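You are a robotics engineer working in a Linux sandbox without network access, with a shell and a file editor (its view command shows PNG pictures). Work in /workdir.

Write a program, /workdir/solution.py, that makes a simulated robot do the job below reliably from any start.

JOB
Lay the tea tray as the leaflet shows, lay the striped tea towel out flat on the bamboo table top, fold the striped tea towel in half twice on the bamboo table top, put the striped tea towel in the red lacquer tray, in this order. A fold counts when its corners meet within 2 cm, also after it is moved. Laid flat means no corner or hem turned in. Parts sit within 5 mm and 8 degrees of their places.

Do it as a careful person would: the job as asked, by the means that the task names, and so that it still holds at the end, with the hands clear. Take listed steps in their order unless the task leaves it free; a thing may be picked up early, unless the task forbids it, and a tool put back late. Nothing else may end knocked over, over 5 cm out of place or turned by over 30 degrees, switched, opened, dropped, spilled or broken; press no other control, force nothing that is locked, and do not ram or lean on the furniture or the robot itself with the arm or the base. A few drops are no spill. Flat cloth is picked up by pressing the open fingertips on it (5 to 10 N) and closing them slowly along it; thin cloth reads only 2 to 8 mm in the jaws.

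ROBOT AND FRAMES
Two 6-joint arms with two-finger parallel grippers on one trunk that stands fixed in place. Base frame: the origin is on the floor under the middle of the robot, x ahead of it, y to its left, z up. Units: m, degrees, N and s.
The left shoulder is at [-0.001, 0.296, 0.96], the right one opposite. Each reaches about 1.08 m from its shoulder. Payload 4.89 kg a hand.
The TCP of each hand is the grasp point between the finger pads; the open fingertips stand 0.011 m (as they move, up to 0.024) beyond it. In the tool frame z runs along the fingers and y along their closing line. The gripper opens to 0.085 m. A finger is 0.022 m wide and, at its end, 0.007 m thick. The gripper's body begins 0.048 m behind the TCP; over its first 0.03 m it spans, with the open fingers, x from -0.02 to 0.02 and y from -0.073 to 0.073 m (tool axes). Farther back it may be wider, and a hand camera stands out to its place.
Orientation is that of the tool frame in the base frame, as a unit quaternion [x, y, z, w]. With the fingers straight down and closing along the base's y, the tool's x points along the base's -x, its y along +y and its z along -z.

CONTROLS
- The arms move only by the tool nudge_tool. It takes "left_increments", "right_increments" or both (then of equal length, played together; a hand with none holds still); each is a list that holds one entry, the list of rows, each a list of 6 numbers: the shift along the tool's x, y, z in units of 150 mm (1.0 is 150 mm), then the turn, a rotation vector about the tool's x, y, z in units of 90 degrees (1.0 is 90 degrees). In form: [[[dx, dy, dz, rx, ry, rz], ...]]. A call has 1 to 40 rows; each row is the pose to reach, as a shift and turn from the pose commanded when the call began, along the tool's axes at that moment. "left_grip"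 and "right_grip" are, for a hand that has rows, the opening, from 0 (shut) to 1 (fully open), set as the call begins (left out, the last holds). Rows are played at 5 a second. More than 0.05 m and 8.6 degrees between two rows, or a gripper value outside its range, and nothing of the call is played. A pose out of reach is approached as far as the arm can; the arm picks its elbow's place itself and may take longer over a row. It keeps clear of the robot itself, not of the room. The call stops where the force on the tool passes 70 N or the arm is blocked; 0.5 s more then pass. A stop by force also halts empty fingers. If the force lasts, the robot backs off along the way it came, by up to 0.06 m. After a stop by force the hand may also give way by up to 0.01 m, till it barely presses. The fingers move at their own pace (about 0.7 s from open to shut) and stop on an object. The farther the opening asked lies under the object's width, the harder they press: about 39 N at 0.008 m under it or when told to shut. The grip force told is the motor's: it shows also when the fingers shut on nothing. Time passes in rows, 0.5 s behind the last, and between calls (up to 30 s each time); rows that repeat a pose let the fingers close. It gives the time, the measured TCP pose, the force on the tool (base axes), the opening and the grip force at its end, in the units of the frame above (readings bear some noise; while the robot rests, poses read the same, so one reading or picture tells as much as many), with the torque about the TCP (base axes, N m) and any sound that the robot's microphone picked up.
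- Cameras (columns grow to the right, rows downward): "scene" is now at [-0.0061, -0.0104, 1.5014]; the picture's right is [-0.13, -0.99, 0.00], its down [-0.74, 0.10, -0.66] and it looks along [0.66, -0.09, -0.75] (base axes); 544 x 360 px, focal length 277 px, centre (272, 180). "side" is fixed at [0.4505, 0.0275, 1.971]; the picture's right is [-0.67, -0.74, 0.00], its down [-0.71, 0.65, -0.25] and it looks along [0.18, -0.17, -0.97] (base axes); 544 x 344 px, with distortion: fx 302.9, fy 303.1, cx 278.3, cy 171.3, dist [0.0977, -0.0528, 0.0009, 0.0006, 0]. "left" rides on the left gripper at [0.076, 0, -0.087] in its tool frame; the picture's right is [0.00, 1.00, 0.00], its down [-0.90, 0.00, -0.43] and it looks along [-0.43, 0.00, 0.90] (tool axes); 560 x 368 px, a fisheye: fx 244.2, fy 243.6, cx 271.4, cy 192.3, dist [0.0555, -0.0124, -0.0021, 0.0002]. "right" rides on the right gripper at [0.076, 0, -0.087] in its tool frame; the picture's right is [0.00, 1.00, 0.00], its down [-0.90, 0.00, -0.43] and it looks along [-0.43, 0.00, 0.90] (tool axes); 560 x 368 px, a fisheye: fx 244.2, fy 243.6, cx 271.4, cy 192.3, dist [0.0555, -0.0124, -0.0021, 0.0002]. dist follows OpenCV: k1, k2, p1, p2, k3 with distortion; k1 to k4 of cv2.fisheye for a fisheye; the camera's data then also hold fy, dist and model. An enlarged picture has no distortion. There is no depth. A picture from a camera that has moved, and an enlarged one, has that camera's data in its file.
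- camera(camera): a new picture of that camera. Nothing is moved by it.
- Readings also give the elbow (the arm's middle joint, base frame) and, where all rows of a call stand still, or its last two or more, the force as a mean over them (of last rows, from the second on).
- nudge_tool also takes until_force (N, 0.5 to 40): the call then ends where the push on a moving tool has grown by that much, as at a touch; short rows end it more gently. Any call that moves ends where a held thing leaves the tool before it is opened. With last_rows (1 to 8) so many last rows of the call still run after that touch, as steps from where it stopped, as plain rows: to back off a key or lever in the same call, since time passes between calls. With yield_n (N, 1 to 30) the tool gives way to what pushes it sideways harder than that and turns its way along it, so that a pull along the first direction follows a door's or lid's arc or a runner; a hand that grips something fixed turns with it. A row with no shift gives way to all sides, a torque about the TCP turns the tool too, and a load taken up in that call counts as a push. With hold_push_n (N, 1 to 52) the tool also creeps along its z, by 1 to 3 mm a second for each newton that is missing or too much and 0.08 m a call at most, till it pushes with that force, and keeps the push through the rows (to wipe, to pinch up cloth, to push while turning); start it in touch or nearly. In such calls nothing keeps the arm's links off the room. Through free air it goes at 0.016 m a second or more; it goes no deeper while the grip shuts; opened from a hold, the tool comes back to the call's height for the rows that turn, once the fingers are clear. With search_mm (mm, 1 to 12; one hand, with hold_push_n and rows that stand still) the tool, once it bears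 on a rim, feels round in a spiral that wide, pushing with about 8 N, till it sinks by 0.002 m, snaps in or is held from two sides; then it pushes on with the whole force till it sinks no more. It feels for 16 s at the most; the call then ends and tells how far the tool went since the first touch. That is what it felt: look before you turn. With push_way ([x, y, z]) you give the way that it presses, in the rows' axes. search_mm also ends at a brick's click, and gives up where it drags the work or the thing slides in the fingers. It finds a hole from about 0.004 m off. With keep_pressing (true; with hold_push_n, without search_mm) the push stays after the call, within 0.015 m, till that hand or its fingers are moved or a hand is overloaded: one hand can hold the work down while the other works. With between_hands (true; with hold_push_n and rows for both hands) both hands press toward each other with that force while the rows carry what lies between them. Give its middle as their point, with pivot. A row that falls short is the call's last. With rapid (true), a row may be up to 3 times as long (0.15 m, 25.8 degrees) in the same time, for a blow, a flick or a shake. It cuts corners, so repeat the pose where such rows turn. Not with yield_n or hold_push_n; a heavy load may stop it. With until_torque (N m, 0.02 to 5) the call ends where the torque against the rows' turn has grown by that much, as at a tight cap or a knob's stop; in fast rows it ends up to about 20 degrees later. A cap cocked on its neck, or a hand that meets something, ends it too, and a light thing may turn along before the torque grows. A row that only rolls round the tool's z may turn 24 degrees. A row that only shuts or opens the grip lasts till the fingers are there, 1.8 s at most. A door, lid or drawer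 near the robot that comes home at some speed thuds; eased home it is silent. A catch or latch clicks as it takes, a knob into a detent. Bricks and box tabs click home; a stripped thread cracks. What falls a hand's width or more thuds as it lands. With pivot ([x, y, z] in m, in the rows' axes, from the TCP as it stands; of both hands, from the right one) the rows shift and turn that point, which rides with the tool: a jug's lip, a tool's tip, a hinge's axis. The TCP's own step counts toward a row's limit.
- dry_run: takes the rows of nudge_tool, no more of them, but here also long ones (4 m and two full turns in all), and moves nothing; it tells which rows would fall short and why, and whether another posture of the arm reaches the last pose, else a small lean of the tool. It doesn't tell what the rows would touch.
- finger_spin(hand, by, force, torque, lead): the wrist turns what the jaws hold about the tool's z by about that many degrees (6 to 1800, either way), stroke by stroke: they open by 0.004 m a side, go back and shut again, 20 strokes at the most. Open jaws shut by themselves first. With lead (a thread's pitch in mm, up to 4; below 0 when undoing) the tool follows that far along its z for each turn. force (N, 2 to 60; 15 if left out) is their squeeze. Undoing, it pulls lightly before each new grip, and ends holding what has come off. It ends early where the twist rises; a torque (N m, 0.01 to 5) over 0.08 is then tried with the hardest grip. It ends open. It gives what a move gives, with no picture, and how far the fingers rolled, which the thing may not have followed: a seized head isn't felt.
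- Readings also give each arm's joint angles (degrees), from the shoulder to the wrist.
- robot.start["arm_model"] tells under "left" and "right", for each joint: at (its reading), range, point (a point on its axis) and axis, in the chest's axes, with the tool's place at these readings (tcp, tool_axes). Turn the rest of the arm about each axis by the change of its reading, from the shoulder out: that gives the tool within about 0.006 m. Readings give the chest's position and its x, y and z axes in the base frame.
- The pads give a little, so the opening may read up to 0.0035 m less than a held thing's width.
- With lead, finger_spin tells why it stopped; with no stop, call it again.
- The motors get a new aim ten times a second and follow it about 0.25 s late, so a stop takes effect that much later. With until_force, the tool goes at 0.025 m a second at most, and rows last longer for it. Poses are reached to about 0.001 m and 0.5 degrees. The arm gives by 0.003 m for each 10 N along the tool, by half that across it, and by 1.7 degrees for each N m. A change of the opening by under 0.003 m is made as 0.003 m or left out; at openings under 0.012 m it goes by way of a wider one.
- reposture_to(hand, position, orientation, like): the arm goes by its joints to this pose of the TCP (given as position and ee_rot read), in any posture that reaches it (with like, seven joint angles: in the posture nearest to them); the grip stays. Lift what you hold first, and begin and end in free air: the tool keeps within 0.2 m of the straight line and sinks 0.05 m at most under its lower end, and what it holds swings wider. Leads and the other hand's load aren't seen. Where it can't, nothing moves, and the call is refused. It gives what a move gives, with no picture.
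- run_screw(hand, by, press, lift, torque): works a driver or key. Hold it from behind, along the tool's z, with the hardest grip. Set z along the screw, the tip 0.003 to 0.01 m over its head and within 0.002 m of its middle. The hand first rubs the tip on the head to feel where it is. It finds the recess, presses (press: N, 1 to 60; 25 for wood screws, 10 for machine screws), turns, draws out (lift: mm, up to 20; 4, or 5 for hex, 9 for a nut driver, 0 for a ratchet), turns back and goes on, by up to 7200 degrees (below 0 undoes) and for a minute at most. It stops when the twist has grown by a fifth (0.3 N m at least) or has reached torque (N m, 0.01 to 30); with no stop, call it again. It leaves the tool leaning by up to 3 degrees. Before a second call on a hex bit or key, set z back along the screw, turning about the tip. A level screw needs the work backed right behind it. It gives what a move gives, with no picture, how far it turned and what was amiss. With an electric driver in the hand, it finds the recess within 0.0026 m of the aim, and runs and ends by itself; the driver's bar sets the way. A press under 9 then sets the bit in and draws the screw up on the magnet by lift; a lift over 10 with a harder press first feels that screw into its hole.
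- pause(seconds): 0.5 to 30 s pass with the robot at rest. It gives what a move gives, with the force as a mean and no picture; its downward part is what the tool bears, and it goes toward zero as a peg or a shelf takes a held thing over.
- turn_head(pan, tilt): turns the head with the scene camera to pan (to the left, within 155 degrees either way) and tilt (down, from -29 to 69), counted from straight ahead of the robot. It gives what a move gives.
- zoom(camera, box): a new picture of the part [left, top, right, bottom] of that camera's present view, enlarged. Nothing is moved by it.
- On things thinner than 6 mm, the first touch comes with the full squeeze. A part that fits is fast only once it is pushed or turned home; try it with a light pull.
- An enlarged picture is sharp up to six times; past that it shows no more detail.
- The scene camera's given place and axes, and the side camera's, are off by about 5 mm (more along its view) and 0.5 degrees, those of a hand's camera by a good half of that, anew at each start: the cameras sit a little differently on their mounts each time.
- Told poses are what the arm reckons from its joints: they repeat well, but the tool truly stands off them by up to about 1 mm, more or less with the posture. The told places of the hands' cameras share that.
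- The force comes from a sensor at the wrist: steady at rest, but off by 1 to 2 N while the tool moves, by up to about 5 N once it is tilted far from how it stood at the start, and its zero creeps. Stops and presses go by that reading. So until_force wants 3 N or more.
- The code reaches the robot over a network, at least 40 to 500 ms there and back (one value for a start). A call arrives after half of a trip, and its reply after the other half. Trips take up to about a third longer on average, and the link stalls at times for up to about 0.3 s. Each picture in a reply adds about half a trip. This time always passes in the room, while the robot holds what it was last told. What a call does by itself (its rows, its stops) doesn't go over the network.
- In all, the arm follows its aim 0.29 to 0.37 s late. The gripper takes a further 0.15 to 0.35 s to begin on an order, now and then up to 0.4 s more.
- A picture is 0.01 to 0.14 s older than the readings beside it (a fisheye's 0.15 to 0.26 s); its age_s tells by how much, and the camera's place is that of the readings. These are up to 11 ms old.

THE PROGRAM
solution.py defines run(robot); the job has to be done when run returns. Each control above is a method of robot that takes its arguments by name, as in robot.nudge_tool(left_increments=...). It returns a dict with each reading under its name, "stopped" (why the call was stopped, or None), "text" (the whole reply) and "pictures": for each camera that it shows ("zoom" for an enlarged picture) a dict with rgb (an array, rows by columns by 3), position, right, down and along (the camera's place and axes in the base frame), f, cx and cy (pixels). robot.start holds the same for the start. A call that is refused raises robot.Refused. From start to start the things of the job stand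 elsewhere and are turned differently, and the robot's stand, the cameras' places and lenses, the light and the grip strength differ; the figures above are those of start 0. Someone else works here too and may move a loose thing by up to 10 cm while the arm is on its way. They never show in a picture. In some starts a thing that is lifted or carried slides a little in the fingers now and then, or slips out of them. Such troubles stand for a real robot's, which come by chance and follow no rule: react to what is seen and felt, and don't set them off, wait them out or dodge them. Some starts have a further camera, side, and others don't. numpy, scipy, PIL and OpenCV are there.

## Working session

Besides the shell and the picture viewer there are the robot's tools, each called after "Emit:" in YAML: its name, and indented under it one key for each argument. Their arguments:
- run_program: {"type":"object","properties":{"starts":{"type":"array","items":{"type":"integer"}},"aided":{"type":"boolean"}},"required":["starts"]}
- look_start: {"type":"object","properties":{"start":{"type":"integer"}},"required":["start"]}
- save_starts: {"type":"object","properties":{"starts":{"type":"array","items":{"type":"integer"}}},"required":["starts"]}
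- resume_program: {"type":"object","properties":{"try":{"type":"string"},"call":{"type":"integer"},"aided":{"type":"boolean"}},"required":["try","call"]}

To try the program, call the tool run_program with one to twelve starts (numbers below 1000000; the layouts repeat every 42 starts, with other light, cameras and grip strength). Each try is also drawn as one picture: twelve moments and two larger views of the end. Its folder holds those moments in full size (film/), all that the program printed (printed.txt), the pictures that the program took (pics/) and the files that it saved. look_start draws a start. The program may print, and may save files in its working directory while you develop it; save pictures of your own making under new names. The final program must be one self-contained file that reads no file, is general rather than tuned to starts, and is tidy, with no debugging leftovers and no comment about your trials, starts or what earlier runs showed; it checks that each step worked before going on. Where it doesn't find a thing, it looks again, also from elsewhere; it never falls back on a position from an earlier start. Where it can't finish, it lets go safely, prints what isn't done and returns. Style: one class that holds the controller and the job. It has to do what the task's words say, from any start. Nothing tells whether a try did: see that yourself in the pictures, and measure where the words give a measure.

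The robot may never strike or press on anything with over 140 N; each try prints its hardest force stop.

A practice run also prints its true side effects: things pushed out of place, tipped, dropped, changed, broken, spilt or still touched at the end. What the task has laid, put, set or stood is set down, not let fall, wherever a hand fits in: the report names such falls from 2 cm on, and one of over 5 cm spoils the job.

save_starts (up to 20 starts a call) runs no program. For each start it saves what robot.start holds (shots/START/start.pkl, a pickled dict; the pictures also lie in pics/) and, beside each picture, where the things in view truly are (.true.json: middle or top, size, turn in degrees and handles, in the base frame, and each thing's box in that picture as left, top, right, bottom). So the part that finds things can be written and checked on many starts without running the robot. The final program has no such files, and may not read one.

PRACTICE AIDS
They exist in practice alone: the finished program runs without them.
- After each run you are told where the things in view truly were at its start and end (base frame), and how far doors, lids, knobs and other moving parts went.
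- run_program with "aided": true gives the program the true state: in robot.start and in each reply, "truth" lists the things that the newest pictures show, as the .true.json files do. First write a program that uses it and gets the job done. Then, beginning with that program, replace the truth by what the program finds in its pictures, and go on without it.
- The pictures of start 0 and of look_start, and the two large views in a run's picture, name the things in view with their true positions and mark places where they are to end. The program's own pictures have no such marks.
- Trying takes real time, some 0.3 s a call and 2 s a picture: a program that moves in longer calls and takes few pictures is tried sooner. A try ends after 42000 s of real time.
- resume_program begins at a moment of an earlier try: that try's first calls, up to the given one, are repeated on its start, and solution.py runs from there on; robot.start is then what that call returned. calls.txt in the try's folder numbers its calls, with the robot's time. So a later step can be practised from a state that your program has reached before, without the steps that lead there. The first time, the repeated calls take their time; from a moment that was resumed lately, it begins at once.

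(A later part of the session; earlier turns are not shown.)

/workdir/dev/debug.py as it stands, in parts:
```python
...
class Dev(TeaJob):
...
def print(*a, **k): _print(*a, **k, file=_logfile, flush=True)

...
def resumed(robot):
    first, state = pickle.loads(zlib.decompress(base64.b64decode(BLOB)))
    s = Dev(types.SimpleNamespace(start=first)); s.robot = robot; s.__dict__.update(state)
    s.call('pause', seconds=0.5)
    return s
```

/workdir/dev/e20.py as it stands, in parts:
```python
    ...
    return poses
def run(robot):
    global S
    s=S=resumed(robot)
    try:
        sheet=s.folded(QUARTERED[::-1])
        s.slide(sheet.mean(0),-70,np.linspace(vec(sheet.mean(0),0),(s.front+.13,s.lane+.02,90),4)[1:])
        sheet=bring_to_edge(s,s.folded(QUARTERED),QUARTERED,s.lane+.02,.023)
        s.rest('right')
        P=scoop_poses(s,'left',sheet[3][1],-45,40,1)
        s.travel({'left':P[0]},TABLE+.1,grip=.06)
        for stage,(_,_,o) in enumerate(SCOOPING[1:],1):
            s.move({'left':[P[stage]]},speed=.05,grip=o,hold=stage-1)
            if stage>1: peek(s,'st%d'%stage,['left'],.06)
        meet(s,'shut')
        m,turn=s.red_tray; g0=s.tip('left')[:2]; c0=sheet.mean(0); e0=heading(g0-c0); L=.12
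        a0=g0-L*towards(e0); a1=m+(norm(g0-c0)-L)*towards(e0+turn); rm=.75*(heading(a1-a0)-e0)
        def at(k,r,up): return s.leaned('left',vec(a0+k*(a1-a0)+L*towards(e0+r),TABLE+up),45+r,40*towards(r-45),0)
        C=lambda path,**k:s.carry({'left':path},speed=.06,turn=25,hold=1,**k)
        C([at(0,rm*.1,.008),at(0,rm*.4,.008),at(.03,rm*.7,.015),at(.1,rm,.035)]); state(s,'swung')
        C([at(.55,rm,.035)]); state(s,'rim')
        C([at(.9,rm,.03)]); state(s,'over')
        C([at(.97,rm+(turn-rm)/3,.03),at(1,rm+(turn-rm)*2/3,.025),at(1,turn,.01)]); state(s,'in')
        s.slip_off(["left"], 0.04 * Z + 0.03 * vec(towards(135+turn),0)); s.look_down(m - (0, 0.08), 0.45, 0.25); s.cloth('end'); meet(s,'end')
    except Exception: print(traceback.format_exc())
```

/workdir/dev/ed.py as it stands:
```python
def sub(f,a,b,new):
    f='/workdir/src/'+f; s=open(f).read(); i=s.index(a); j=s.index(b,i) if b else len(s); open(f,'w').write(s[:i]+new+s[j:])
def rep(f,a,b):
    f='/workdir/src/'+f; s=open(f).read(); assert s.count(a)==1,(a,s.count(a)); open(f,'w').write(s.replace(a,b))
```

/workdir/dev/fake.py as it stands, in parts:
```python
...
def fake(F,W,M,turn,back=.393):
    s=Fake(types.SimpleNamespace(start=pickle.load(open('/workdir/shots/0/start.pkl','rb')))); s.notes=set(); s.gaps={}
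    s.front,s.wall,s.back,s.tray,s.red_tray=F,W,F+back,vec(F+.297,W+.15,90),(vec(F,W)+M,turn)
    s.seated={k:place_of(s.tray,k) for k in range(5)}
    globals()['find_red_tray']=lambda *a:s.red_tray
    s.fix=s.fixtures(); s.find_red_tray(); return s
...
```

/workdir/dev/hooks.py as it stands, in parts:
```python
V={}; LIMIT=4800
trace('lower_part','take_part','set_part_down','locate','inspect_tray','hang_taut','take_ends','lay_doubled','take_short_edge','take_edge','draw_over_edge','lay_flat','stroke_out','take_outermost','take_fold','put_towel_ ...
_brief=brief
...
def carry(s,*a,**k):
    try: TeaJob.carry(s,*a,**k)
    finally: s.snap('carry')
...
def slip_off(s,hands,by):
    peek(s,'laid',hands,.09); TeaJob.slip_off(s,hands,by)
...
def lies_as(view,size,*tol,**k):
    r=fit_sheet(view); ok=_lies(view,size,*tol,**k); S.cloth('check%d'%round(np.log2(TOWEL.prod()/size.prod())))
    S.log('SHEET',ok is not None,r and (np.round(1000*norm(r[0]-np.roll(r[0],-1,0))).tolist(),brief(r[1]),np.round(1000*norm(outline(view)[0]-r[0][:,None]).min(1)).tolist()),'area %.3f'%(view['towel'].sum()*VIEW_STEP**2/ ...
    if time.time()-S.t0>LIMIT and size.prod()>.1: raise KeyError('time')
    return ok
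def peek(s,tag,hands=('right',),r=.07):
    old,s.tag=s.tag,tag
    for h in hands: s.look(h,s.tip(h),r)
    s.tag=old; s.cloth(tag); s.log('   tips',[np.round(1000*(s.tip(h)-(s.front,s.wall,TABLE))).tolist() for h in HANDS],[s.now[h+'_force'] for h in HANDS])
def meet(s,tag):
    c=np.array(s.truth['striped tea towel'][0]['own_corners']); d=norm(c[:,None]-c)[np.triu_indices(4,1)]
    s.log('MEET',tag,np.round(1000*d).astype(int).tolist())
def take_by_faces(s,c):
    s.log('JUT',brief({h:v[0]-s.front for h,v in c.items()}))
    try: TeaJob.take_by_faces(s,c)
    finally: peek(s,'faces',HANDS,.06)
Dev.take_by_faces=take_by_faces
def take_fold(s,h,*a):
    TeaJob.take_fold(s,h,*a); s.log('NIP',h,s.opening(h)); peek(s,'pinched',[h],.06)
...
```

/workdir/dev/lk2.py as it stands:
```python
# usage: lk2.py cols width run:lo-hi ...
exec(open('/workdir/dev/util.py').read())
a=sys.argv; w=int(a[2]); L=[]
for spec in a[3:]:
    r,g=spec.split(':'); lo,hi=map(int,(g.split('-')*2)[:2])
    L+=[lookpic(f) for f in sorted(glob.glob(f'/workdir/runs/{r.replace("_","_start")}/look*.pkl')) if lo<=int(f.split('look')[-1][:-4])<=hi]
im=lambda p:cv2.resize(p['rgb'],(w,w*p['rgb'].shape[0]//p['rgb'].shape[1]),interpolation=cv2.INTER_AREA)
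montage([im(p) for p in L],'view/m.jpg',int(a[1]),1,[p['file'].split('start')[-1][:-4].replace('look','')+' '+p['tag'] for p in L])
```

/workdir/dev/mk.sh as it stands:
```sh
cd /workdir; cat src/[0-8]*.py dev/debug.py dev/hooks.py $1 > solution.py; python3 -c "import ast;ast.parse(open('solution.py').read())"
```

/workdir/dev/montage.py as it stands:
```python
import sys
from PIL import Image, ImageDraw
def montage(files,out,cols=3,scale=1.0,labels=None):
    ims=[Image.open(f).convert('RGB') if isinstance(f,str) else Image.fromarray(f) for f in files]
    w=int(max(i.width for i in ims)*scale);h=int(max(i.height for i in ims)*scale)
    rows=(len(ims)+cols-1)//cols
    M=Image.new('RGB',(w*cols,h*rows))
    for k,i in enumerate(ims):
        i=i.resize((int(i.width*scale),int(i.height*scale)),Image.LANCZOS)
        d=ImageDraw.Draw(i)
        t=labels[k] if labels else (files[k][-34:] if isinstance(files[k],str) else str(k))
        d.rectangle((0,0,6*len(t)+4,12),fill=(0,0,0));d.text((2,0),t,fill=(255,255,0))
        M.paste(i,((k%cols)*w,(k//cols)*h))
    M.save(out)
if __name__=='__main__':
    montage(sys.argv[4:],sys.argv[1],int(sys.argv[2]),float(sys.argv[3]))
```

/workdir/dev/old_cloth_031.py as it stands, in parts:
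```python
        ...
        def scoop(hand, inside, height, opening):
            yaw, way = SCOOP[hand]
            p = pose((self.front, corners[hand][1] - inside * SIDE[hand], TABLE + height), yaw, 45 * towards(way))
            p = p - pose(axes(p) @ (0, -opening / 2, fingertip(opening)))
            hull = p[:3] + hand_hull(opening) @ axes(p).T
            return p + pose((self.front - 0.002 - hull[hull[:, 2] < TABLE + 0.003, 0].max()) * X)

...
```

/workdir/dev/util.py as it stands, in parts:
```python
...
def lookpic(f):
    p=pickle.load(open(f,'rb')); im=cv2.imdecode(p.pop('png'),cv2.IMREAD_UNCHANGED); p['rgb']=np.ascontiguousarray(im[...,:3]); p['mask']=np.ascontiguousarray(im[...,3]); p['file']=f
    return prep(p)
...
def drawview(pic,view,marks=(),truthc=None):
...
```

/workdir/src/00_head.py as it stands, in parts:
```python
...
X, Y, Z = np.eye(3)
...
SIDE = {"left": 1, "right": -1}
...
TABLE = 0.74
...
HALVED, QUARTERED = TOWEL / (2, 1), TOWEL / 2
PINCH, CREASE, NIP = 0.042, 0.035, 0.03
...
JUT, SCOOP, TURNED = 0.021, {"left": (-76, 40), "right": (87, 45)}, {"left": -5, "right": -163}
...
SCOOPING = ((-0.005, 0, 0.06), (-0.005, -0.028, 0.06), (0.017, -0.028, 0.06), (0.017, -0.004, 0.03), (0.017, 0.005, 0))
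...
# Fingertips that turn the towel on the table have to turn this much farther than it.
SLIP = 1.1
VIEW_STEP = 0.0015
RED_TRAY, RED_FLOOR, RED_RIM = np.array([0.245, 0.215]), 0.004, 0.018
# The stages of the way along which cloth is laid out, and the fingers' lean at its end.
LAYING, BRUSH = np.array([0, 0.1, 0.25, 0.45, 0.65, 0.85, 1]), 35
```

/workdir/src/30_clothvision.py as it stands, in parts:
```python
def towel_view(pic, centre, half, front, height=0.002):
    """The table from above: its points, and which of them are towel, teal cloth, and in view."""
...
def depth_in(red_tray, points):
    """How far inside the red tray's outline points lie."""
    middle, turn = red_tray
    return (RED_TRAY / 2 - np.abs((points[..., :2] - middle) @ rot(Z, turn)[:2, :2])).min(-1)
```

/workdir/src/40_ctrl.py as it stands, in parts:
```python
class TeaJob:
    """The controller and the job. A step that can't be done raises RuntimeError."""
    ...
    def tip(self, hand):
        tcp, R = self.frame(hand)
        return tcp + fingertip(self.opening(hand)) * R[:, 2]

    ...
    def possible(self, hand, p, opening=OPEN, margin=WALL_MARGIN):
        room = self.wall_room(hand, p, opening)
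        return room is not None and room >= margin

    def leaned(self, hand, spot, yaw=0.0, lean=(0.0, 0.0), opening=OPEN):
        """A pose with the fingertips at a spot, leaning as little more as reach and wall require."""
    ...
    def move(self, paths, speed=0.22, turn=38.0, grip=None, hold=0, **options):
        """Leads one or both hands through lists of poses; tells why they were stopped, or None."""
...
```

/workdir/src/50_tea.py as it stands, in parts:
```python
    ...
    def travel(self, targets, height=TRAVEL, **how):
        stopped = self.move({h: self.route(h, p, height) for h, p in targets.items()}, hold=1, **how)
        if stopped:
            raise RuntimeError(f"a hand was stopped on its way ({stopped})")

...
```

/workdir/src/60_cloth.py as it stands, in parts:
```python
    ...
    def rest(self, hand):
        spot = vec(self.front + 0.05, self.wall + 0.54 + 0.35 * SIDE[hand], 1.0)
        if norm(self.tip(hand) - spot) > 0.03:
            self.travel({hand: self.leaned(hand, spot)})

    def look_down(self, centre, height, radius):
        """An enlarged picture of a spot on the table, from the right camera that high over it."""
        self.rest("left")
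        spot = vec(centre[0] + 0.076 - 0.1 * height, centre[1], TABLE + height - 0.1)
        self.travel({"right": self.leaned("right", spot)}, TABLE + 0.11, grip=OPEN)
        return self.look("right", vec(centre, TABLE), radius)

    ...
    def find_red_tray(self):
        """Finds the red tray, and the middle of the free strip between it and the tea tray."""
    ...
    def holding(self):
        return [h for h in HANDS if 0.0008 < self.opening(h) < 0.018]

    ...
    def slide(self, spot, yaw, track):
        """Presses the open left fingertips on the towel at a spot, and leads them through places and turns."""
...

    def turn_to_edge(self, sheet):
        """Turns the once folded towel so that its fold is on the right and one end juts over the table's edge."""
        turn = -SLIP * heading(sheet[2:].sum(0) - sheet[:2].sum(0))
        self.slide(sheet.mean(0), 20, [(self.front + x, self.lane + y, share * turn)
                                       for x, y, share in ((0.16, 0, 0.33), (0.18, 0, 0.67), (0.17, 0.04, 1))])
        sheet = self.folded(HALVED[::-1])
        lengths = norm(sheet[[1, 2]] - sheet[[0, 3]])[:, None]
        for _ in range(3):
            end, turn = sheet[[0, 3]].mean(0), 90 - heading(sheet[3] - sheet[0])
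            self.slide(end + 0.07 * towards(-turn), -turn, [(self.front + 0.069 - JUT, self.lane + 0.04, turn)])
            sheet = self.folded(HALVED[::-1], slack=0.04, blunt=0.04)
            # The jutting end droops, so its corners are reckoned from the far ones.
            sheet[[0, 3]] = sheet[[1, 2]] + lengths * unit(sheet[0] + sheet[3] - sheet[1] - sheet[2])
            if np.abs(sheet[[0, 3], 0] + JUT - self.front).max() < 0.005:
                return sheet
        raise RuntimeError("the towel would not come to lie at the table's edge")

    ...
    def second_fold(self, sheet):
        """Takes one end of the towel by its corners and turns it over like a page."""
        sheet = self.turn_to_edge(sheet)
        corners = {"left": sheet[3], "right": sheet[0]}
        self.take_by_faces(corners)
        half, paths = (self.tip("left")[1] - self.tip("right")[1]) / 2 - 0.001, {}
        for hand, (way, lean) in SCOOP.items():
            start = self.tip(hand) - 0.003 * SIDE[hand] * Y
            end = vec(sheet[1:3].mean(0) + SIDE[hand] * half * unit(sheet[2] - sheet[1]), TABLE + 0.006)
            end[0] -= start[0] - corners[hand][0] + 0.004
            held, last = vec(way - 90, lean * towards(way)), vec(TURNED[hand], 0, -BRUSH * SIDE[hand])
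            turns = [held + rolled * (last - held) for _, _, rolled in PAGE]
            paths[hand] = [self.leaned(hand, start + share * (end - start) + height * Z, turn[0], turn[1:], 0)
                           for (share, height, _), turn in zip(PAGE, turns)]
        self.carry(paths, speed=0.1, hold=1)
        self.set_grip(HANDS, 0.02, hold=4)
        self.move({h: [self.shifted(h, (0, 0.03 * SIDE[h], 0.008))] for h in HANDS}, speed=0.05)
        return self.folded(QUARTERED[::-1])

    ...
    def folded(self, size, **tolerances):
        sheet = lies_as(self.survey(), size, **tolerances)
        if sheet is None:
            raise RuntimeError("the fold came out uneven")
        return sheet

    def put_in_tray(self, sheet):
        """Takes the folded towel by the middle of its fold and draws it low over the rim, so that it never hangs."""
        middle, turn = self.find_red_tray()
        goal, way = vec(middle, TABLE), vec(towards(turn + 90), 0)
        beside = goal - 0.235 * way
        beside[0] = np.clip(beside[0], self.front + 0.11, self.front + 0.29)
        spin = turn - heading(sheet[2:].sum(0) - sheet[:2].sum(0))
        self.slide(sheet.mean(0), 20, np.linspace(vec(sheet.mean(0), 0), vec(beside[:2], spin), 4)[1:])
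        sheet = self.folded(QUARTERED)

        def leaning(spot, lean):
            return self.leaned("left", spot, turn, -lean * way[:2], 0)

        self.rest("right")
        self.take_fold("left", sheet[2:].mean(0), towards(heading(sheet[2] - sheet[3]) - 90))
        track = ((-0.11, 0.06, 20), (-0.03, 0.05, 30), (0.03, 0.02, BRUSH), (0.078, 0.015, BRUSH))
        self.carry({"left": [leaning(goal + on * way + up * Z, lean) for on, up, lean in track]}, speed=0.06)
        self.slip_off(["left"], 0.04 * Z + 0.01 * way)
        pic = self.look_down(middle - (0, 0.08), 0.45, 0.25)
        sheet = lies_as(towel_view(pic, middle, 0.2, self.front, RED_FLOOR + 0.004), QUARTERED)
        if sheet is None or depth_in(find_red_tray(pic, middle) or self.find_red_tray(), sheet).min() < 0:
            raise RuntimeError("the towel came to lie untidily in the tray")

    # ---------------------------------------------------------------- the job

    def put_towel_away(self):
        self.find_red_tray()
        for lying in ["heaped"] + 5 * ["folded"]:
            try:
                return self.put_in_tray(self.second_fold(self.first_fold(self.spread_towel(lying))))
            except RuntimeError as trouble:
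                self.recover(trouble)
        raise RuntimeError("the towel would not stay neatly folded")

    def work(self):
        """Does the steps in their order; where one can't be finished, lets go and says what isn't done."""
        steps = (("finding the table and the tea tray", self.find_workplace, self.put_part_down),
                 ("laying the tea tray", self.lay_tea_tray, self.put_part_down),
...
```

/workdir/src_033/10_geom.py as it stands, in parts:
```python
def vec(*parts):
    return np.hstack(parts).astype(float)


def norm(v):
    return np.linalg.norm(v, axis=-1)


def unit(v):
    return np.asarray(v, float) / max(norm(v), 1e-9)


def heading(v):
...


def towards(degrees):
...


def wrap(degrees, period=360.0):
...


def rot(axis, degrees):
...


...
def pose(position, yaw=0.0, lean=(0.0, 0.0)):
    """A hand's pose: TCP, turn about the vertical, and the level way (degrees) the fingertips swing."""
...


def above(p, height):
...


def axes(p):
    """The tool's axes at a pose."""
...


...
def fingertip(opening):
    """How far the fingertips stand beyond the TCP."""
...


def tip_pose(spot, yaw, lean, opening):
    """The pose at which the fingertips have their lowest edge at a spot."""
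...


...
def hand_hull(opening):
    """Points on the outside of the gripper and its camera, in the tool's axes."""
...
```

View /workdir/view/m.jpg

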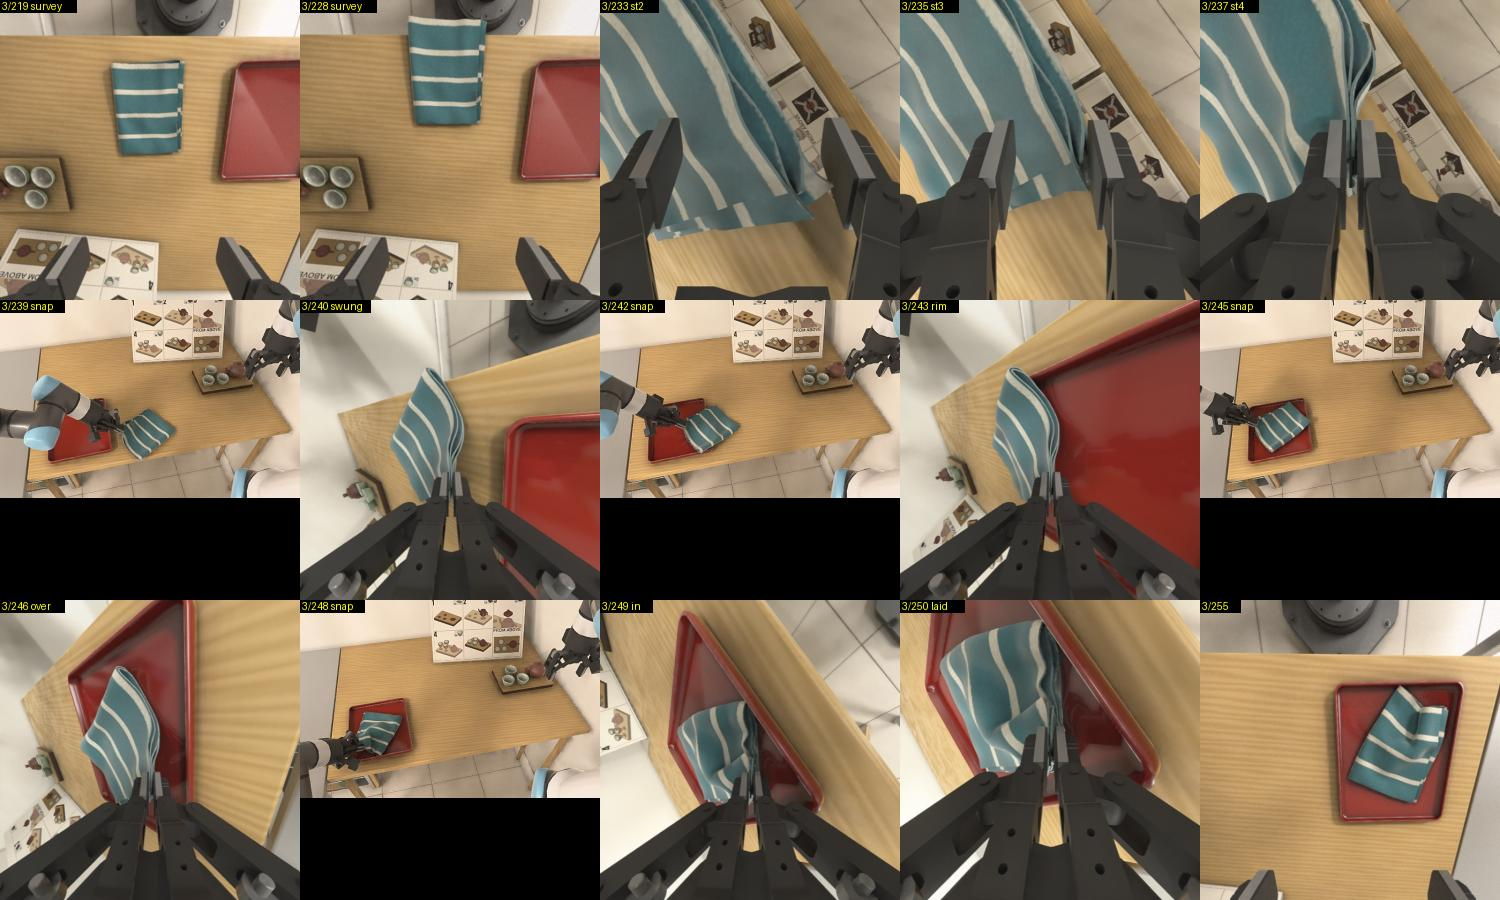

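```bash
cd /workdir/dev; cat > t43.py <<'E'
from fake import *
s=fake(.535,-.635,(.25,.78),-12)
for x in (.76,.8,.84,.88):
    print(x,[(w,max([l for l in range(0,51,5) if s.possible('left',tip_pose(vec(x,.21,TABLE+.03),w+90,l*towards(w),0),0)] or [-1])) for w in (-80,-90,-100,-110,-120,-135)])
T=[(.15,.77,1),(.3,.8,-5),(.2,.78,-13),(.24,.76,-19),(.19,.76,4),(.23,.78,9),(.15,.79,-5),(.21,.75,7),(.23,.76,-24),(.27,.75,-3),(.18,.76,-19),(.29,.77,-14),(.14,.77,3),(.18,.77,18),(.3,.76,15)]
for L in (.11,.14):
  out=[]
  for x,y,t in T:
    lane=(.2625+y-np.abs(towards(90-t))@RED_TRAY/2)/2
    g0=vec(-.005,lane+.02+.06); goal=vec(x,y)+rot(Z,t)[:2,:2]@(.045,.075)
    w=np.maximum(goal-.24*towards(42+t),g0+(.02,.08))
    P=np.vstack([np.linspace(a,b,40) for a,b in zip((g0,g0+(.025,.06),w),(g0+(.025,.06),w,goal))])
    a=g0-L*towards(142); worst=0; jut=0
    for p,q in zip(P,P[1:]):
        if norm(q-p)>0: worst=max(worst,abs(wrap(heading(q-p)-heading(p-a))))
        a=q+L*unit(a-q); e=heading(q-a); jut=min(jut,(q+.02*towards(e)+.149*towards(e+130))[0])
    out.append((round(heading(goal-a)-51-t),round(worst),round(1000*jut)))
  print(out)
E
python3 t43.py
```

```text
0.76 [(-80, 50), (-90, 50), (-100, 50), (-110, 50), (-120, 50), (-135, 50)]
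0.8 [(-80, 50), (-90, 50), (-100, 50), (-110, 50), (-120, 50), (-135, 50)]
0.84 [(-80, 50), (-90, 50), (-100, 50), (-110, 50), (-120, 50), (-135, 35)]
0.88 [(-80, 50), (-90, 50), (-100, 50), (-110, 50), (-120, 35), (-135, 20)]
[(-1, 75, -78), (-7, 75, -58), (-1, 75, -69), (-2, 75, -63), (-4, 75, -61), (-7, 75, -58), (0, 75, -84), (-6, 75, -58), (-1, 75, -66), (-6, 77, -57), (1, 75, -81), (-5, 75, -59), (-1, 75, -79), (-7, 75, -59), (-11, 94, -56)]
[(4, 75, -69), (-4, 79, -44), (4, 75, -59), (3, 75, -51), (1, 75, -49), (-4, 79, -45), (6, 75, -76), (-2, 76, -45), (5, 75, -55), (-3, 82, -44), (8, 76, -75), (-1, 75, -46), (5, 75, -70), (-3, 75, -45), (-9, 100, -44)]
```

```bash
cd /workdir/dev; cp -r ../src ../src_035; cat > p_tmp.py <<'E'
from ed import *
sub('60_cloth.py','    def turn_to_edge(','    def take_fold(','''    def turn_to_edge(self, sheet, size, sense, side):
        """Gives the folded towel a quarter turn, and slides it till its near end juts over the table's edge."""
        turn = SLIP * (90 + 90 * sense - heading(sheet[2:].sum(0) - sheet[:2].sum(0)))
        track = ((0.16, self.lane, 0.33), (0.18, self.lane, 0.67), (0.17, side, 1))
        self.slide(sheet.mean(0), -25 - 45 * sense, [(self.front + x, y, share * turn) for x, y, share in track])
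        sheet = self.folded(size)
        lengths = norm(sheet[[1, 2]] - sheet[[0, 3]])[:, None]
        for _ in range(3):
            end, turn = sheet[[0, 3]].mean(0), 90 - heading(sheet[3] - sheet[0])
            self.slide(end + 0.07 * towards(-turn), -turn, [(self.front + 0.069 - JUT, side, turn)])
            sheet = self.folded(size, slack=0.04, blunt=0.04)
            # The jutting end droops, so its corners are reckoned from the far ones.
            sheet[[0, 3]] = sheet[[1, 2]] + lengths * unit(sheet[0] + sheet[3] - sheet[1] - sheet[2])
            if np.abs(sheet[[0, 3], 0] + JUT - self.front).max() < 0.005:
                return sheet
        raise RuntimeError("the towel would not come to lie at the table's edge")

    def scoop_poses(self, hand, side, best, lean, lower=-1):
        """The poses that lead the lower finger down beside a jutting corner, under it, and up with it."""
        for way in best - SIDE[hand] * np.arange(0, 19, 2):
            poses = []
            for inside, height, opening in SCOOPING:
                p = pose((self.front, side - inside * SIDE[hand], TABLE + height), way + 90 * lower, lean * towards(way))
                p = p - pose(axes(p) @ (0, lower * opening / 2, fingertip(opening)))
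                hull = p[:3] + hand_hull(opening) @ axes(p).T
                lowest = hull[hull[:, 2] < TABLE + 0.003]
                poses.append(p + pose((self.front - 0.002 - lowest[:, 0].max()) * X))
            if all(self.possible(hand, p, PINCH) for p in [above(poses[0], 0.06), *poses]):
                return poses
        raise RuntimeError(f"the {hand} hand can't reach under the towel's end")

''')
sub('60_cloth.py','    def take_by_faces(','        half, paths = (self.tip','''    def scoop(self, poses):
        """Takes jutting corners by their faces."""
        self.travel({h: way[0] for h, way in poses.items()}, TABLE + 0.1, grip=SCOOPING[0][2])
        for stage, (_, _, opening) in enumerate(SCOOPING[1:], 1):
            if self.move({h: [way[stage]] for h, way in poses.items()}, speed=0.05, grip=opening, hold=stage - 1):
                raise RuntimeError("a hand was stopped at the table's edge")

    def second_fold(self, sheet):
        """Takes one end of the towel by its corners and turns it over like a page."""
        sheet = self.turn_to_edge(sheet, HALVED[::-1], -1, self.lane + 0.04)
        corners = {"left": sheet[3], "right": sheet[0]}
        self.scoop({h: self.scoop_poses(h, corner[1], *SCOOP[h]) for h, corner in corners.items()})
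        if self.holding() == ["left"]:
            self.take_fold("right", vec(self.front + 0.004, corners["right"][1]), Y[:2])
        if len(self.holding()) < 2:
            raise RuntimeError("the fingers missed the towel's end")
''')
sub('60_cloth.py','    def put_in_tray(','    # ---------------------------------------------------------------- the job','''    def put_in_tray(self, sheet):
        """Takes the folded towel where its corners meet and draws it low over the rim, so that it never hangs.
        It trails like a cart, and so comes square in the tray at the end of a pull along the diagonal."""
        sheet = self.turn_to_edge(sheet, QUARTERED, 1, self.lane)
        middle, turn = self.find_red_tray()
        self.rest("right")
        self.scoop({"left": self.scoop_poses("left", sheet[3, 1], -45, 40, lower=1)})
        start, yaw = self.tip("left"), self.at("left")[3]
        goal = vec(middle, TABLE) + rot(Z, turn) @ (0.045, 0.075, 0.008)
        way = vec(towards(43 + turn), 0)
        track = [start, start + (0.03, 0.055, 0.01), np.maximum(goal - 0.24 * way, start + (0.03, 0.075, 0.027)),
                 goal - 0.07 * way + 0.027 * Z, goal]
        axle, path = start[:2] + TRAILING * towards(-40), []
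        for spot in np.vstack([np.linspace(a, b, 7)[1:] for a, b in zip(track, track[1:])]):
            axle = spot[:2] + TRAILING * unit(axle - spot[:2])
            swung = yaw + wrap(heading(axle - spot[:2]) + 40)
            path.append(self.leaned("left", spot, swung, 40 * towards(swung - 90), 0))
        self.carry({"left": path}, speed=0.06, turn=25, hold=1)
        self.slip_off(["left"], 0.035 * Z + 0.025 * way)
        self.settle_in_tray()

    def settle_in_tray(self):
        """Sees that the towel lies folded within the tray's rim, and slides it to the middle if it doesn't."""
        for _ in range(3):
            middle = self.red_tray[0]
            pic = self.look_down(middle - (0, 0.08), 0.45, 0.25)
            sheet = lies_as(towel_view(pic, middle, 0.2, self.front, RED_FLOOR + 0.004), QUARTERED[::-1])
            if sheet is None:
                break
            middle, turn = self.red_tray = find_red_tray(pic, middle) or self.find_red_tray()
            if depth_in(self.red_tray, sheet).min() > 0.004:
                return
            spin = turn + 90 - heading(sheet[2:].sum(0) - sheet[:2].sum(0))
            self.slide(sheet.mean(0), 0, [vec(middle, spin)])
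        raise RuntimeError("the towel came to lie untidily in the tray")

''')
rep('00_head.py','SLIP = 1.1\n','SLIP = 1.1\n# The folded towel, drawn by a corner, swings about a point this far behind the fingers.\nTRAILING = 0.125\n')
s=open('hooks.py').read()
s=s[:s.index('def take_by_faces')]+'''def scoop(s,c):
    try: TeaJob.scoop(s,c)
    finally: peek(s,'faces',list(c),.06)
Dev.scoop=scoop
'''+s[s.index('def take_fold'):]
s=s.replace("'put_in_tray',","'put_in_tray','settle_in_tray',")
open('hooks.py','w').write(s)
open('e20.py','w').write('''def run(robot):
    global S
    s=S=resumed(robot)
    try: s.put_in_tray(s.folded(QUARTERED[::-1])); meet(s,'end')
    except Exception: print(traceback.format_exc())
''')
E
python3 p_tmp.py; cd ..; sh dev/mk.sh dev/e20.py; python3 dev/blob.py 3 runs/035_start3/state207.pkl
```

```text
(no output)
```

Emit:
resume_program:
  try: "035_start3"
  call: 207
  aided: true

```text
start 3: the program ran to its end; ended at 608 s after 38 calls; force stops 0; side effects: none; picture: runs/042_start3/film.png
truly, at the start (base frame, m): clay teapot middle [0.504, -0.56, 0.767], turned -89.0 degrees; teapot lid middle [0.438, -0.346, 0.754], turned 131.0 degrees; small tea cup middle [0.512, -0.445, 0.756], turned 67.0 degrees; small tea cup middle [0.432, -0.44, 0.756], turned -9.0 degrees; small tea cup middle [0.501, -0.226, 0.756], turned 33.0 degrees; striped tea towel middle [0.705, -0.121, 0.763], its own corners [[0.72, -0.003, 0.741], [0.67, -0.123, 0.741], [0.677, -0.247, 0.741], [0.837, -0.104, 0.741]], 26% lying open; towel tray top [0.545, 0.129, 0.744], turned -88.0 degrees; red lacquer tray middle [0.545, 0.129, 0.749], turned -88.0 degrees
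truly, at the end (base frame, m): clay teapot middle [0.685, -0.546, 0.785], turned -90.0 degrees; teapot lid middle [0.684, -0.544, 0.82], turned 131.0 degrees; small tea cup middle [0.709, -0.437, 0.774], turned 67.0 degrees; small tea cup middle [0.651, -0.467, 0.774], turned -9.0 degrees; small tea cup middle [0.653, -0.406, 0.774], turned 33.0 degrees; striped tea towel middle [0.535, 0.137, 0.748], its own corners [[0.607, 0.221, 0.745], [0.598, 0.223, 0.756], [0.609, 0.219, 0.756], [0.595, 0.221, 0.755]], 27% lying open; bamboo table top top [0.734, -0.17, 0.74], turned -90.0 degrees; towel tray top [0.546, 0.131, 0.744], turned -88.0 degrees; red lacquer tray middle [0.546, 0.131, 0.749], turned -88.0 degrees
```

```bash
cd /workdir; cut -c1-200 runs/042_start3/log.txt | grep -v -e CHECKP -e "yaw by" -e "TOWEL carry"; python3 dev/lk2.py 4 380 042_3:231-290
```

```text
[210|518s|5] TOWEL check2 [[286, 592, 1], [276, 590, 12], [285, 586, 8], [275, 584, 12]] 0.26 0.761 [0.02, 0.0853]
[210|518s|5] SHEET True ([149.0, 181.0, 148.0, 180.0], 0.0014, [3.0, 3.0, 3.0, 2.0]) area 1.032
[219|542s|86] TOWEL check2 [[71, 525, 1], [73, 515, 11], [76, 525, 7], [78, 512, 13]] 0.26 0.761 [0.0853, 0.0853]
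[219|542s|86] SHEET True ([179.0, 149.0, 181.0, 152.0], 0.0011, [2.0, 4.0, 4.0, 3.0]) area 1.040
[228|566s|140] TOWEL check2 [[-17, 539, -6], [-19, 528, 8], [-13, 539, 5], [-15, 526, 10]] 0.26 0.757 [0.0853, 0.0853]
[228|566s|140] SHEET True ([172.0, 150.0, 168.0, 151.0], 0.0015, [3.0, 3.0, 2.0, 1.0]) area 0.986
[230|568s|144] find_red_tray [] -> [[0.5445, 0.1295], 1.4144]
[237|584s|182] TOWEL faces [[-10, 534, 19], [-16, 527, 19], [-9, 536, 21], [-13, 527, 20]] 0.25 0.761 [0.004, 0.0853]
[237|584s|182]    tips [[-5.0, 522.0, 7.0], [51.0, 190.0, 261.0]] [[0.0, -2.4, 3.5], [0.2, -0.7, 0.2]]
[240|593s|243] TOWEL laid [[217, 848, 25], [211, 853, 25], [219, 847, 28], [208, 852, 26]] 0.26 0.768 [0.0044, 0.0853]
[240|593s|243]    tips [[204.0, 843.0, 13.0], [50.0, 190.0, 261.0]] [[-3.9, -5.4, 6.9], [-0.2, -0.2, 0.3]]
[245|607s|285] TOWEL check2 [[224, 860, 5], [215, 862, 16], [226, 858, 16], [212, 860, 15]] 0.27 0.763 [0.022, 0.0853]
[245|607s|285] SHEET True ([148.0, 180.0, 152.0, 181.0], 0.0024, [2.0, 2.0, 3.0, 2.0]) area 1.038
[245|607s|285] settle_in_tray [] -> None
[245|607s|285] put_in_tray [[[0.5242000222206116, -0.23319999873638153], [0.6730999946594238, -0.22609999775886536], [0.6668999791145325, -0.045499999076128006], [0.5187000036239624, -0.05380000174045
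[245|607s|285] MEET end [14, 11, 16, 12, 4, 14]
```

View /workdir/view/m.jpg

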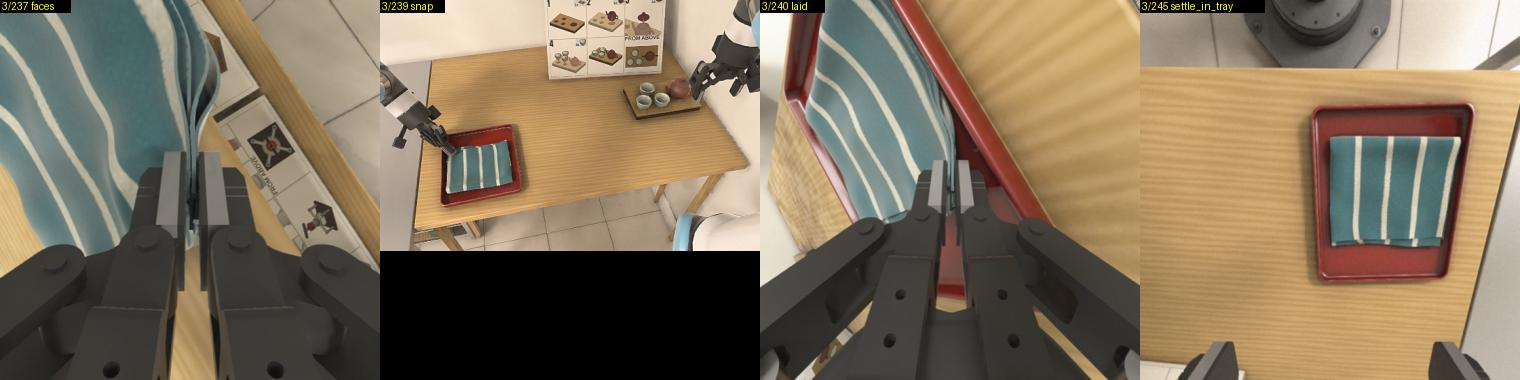

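```bash
cd /workdir/dev; cat > p_tmp.py <<'E'
from ed import *
rep('60_cloth.py','(0.045, 0.075, 0.008)','(0.05, 0.069, 0.013)')
rep('60_cloth.py','goal - 0.07 * way + 0.027 * Z','goal - 0.07 * way + 0.022 * Z')
rep('60_cloth.py','40 * towards(swung - 90)','BRUSH * towards(swung - 90)')
E
python3 p_tmp.py; cd ..; cat dev/sv.py; cat dev/t37.py; grep -E "TOWEL check0|SHEET" runs/035_start29/log.txt | cut -c1-150 | sed 's/\.0,/,/g; s/\.0]/]/g; s/\[0.085.*//; s/\[0.0[0-9]*, 0.085.*//' | awk 'NR>6' | head -40
```

```text
# rectified surveys: sv.py runpat minopen maxopen cols [max]
exec(open('/workdir/dev/util.py').read())
a=sys.argv; ims=[];lab=[]
for f in sorted(glob.glob(f'/workdir/runs/{a[1]}/look*.pkl')):
    p=pickle.load(open(f,'rb'))
    if p['tag']!='survey': continue
    T=p['truth']['striped tea towel'][0]
    if not float(a[2])<=T['lies_open']<=float(a[3]): continue
    p=lookpic(f); F=p['truth']['bamboo table top'][0]['top'][0]-.345
    v=towel_view(p,T['centre'],(.21,.18),F); ims.append(drawview(p,v,(),T['own_corners'])); lab.append(f.split('start')[1][:-4].replace('look','')+' %.2f'%T['lies_open'])
montage(ims[:int(a[5]) if len(a)>5 else 99],'view/m.jpg',int(a[4]),1.1,lab)
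exec(open('/workdir/dev/util.py').read())
import inspect
src=open('/workdir/src/30_clothvision.py').read(); i=src.index('def short_edges'); j=src.index('def lies_open')
exec(src[i:j].replace('            if flaw <','            if tip[0]>F+.13: print("    ",hand,(tip-(F,W)).round(2),"flaw %.1f plain %.3f lack %.3f"%(flaw,plain,lacking))\n            if flaw <'))
ims=[];names=[]
for spec in sys.argv[1:]:
    r,n=spec.split(':'); d='/workdir/runs/'+r.replace('_','_start'); p=lookpic(f'{d}/look{n}.pkl'); s=pickle.load(open(sorted(glob.glob(d+'/state*.pkl'))[0],'rb')); F,W=s['front'],s['wall']
    v=towel_view(p,vec(F+.17,s['lane']+.03),(.2,.29),F); print(spec); e=short_edges(v)
    ims.append(drawview(p,v,list(np.linspace(e[0][1],e[0][4][0],12)) if e else [],p['truth']['striped tea towel'][0]['own_corners'])); names.append(spec)
montage(ims,'view/m.jpg',4,1.1,names)
[170|413s|1142] TOWEL check0 [[377, 632, 14], [47, 611, 21], [25, 340, 1], [364, 357, 1]] 0.94 0.761 [0, 0.0853]
[170|413s|1142] SHEET False ([334, 292, 358, 299], 0.0192, [5, 7, 4, 19]) area 0.966
[185|457s|1373] TOWEL check0 [[332, 616, 1], [57, 572, 20], [55, 299, 1], [377, 332, 1]] 0.9 0.764 
[185|457s|1373] SHEET False ([337, 289, 327, 298], 0.0082, [6, 2, 1, 20]) area 0.928
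[207|512s|1668] TOWEL check0 [[383, 624, 8], [44, 620, 22], [23, 343, 1], [376, 338, 1]] 0.97 0.762 [0, 0.0853]
[207|512s|1668] SHEET False ([350, 296, 351, 297], 0.0183, [5, 4, 3, 13]) area 0.988
[222|556s|1895] TOWEL check0 [[46, 706, 12], [215, 443, 1], [55, 252, 9], [238, 513, 1]] 0.53 0.758 [0.05, 0.0848]
[222|556s|1895] SHEET False ([252, 115, 265, 465], 0.0092, [5, 0, 1, 8]) area 0.528
[237|594s|2113] TOWEL check0 [[363, 591, 26], [58, 592, 16], [16, 322, 1], [356, 342, 1]] 0.93 0.766 
[237|594s|2113] SHEET False ([369, 276, 335, 298], 0.0103, [3, 16, 5, 20]) area 0.953
[259|647s|2399] TOWEL check0 [[370, 634, 16], [43, 614, 19], [21, 341, 3], [357, 366, 1]] 0.97 0.759 [0, 0.0853]
[259|647s|2399] SHEET False ([348, 291, 355, 296], 0.0138, [2, 7, 1, 18]) area 0.976
[274|691s|2626] TOWEL check0 [[67, 732, 20], [197, 458, 1], [45, 262, 6], [236, 522, 1]] 0.52 0.76 
[274|691s|2626] SHEET False ([346, 4, 317, 484], 0.0165, [5, 21, 23, 11]) area 0.516
[289|734s|2828] TOWEL check0 [[373, 598, 18], [55, 576, 16], [19, 305, 1], [360, 362, 10]] 0.9 0.771 [0.05, 0.0848]
[289|734s|2828] SHEET False ([369, 252, 334, 304], 0.0116, [8, 1, 7, 20]) area 0.919
[311|786s|3031] TOWEL check0 [[365, 651, 8], [38, 608, 17], [21, 342, 1], [356, 376, 1]] 0.96 0.757 [0, 0.0848]
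[311|786s|3031] SHEET True ([347, 294, 355, 294], 0.0116, [3, 9, 1, 21]) area 0.978
[325|824s|3130] TOWEL check0 [[382, 631, 7], [46, 607, 12], [32, 331, 1], [362, 366, 1]] 0.95 0.762 [0, 0.0853]
[325|824s|3130] SHEET False ([337, 293, 355, 298], 0.0163, [4, 7, 1, 15]) area 0.971
[340|868s|3335] TOWEL check0 [[371, 605, 5], [55, 597, 12], [34, 322, 2], [342, 329, 8]] 0.89 0.77 
[340|868s|3335] SHEET False ([328, 295, 333, 294], 0.0136, [2, 0, 3, 18]) area 0.928
[362|920s|3577] TOWEL check0 [[368, 638, 8], [35, 609, 12], [23, 334, 1], [361, 362, 1]] 0.98 0.752 [0, 0.0853]
[362|920s|3577] SHEET True ([355, 295, 356, 296], 0.0083, [4, 13, 1, 15]) area 0.999
[376|958s|3705] TOWEL check0 [[368, 638, 8], [27, 616, 19], [23, 334, 1], [362, 362, 1]] 0.98 0.759 [0, 0.0853]
[376|958s|3705] SHEET True ([354, 295, 357, 297], 0.0081, [3, 12, 1, 9]) area 1.002
[391|998s|3896] TOWEL check0 [[48, 629, 1], [363, 604, 9], [341, 329, 8], [52, 347, 10]] 0.92 0.754 
[391|998s|3896] SHEET False ([334, 296, 329, 298], 0.0119, [11, 5, 1, 4]) area 0.943
[413|1053s|4201] TOWEL check0 [[31, 635, 1], [365, 599, 1], [365, 320, 7], [23, 353, 7]] 1.0 0.75 [0, 0.0848]
[413|1053s|4201] SHEET False ([359, 298, 356, 298], 0.0153, [11, 2, 12, 4]) area 1.020
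[428|1097s|4490] TOWEL check0 [[54, 723, 14], [232, 453, 1], [43, 264, 16], [221, 519, 1]] 0.51 0.76 
[428|1097s|4490] SHEET False ([282, 90, 256, 465], 0.0076, [11, 2, 4, 0]) area 0.507
[448|1150s|4808] TOWEL check0 [[57, 661, 1], [346, 593, 10], [362, 317, 13], [31, 377, 7]] 0.88 0.769 
[448|1150s|4808] SHEET False ([346, 283, 307, 299], 0.0032, [11, 2, 4, 7]) area 0.897
```

```bash
cd /workdir; cat > dev/sv2.py <<'E'
# rectified surveys: sv2.py cols run_start:n,n,n ...
exec(open('/workdir/dev/util.py').read())
ims=[];names=[]
for spec in sys.argv[2:]:
    r,ns=spec.split(':'); d='/workdir/runs/'+r.replace('_','_start'); s=pickle.load(open(sorted(glob.glob(d+'/state*.pkl'))[0],'rb')); F=s['front']
    for n in ns.split(','):
        p=lookpic(f'{d}/look{int(n):03d}.pkl'); v=towel_view(p,vec(F+.19,s['lane']+.02),(.22,.21),F)
        ims.append(drawview(p,v,[],p['truth']['striped tea towel'][0]['own_corners'] if 'striped tea towel' in p['truth'] else None)); names.append(r[4:]+':'+n)
montage(ims,'view/m.jpg',int(sys.argv[1]),1.1,names)
E
python3 dev/sv2.py 5 035_29:113,128,148,170,207,311,362,376,391,413
```

```text
(no output)
```

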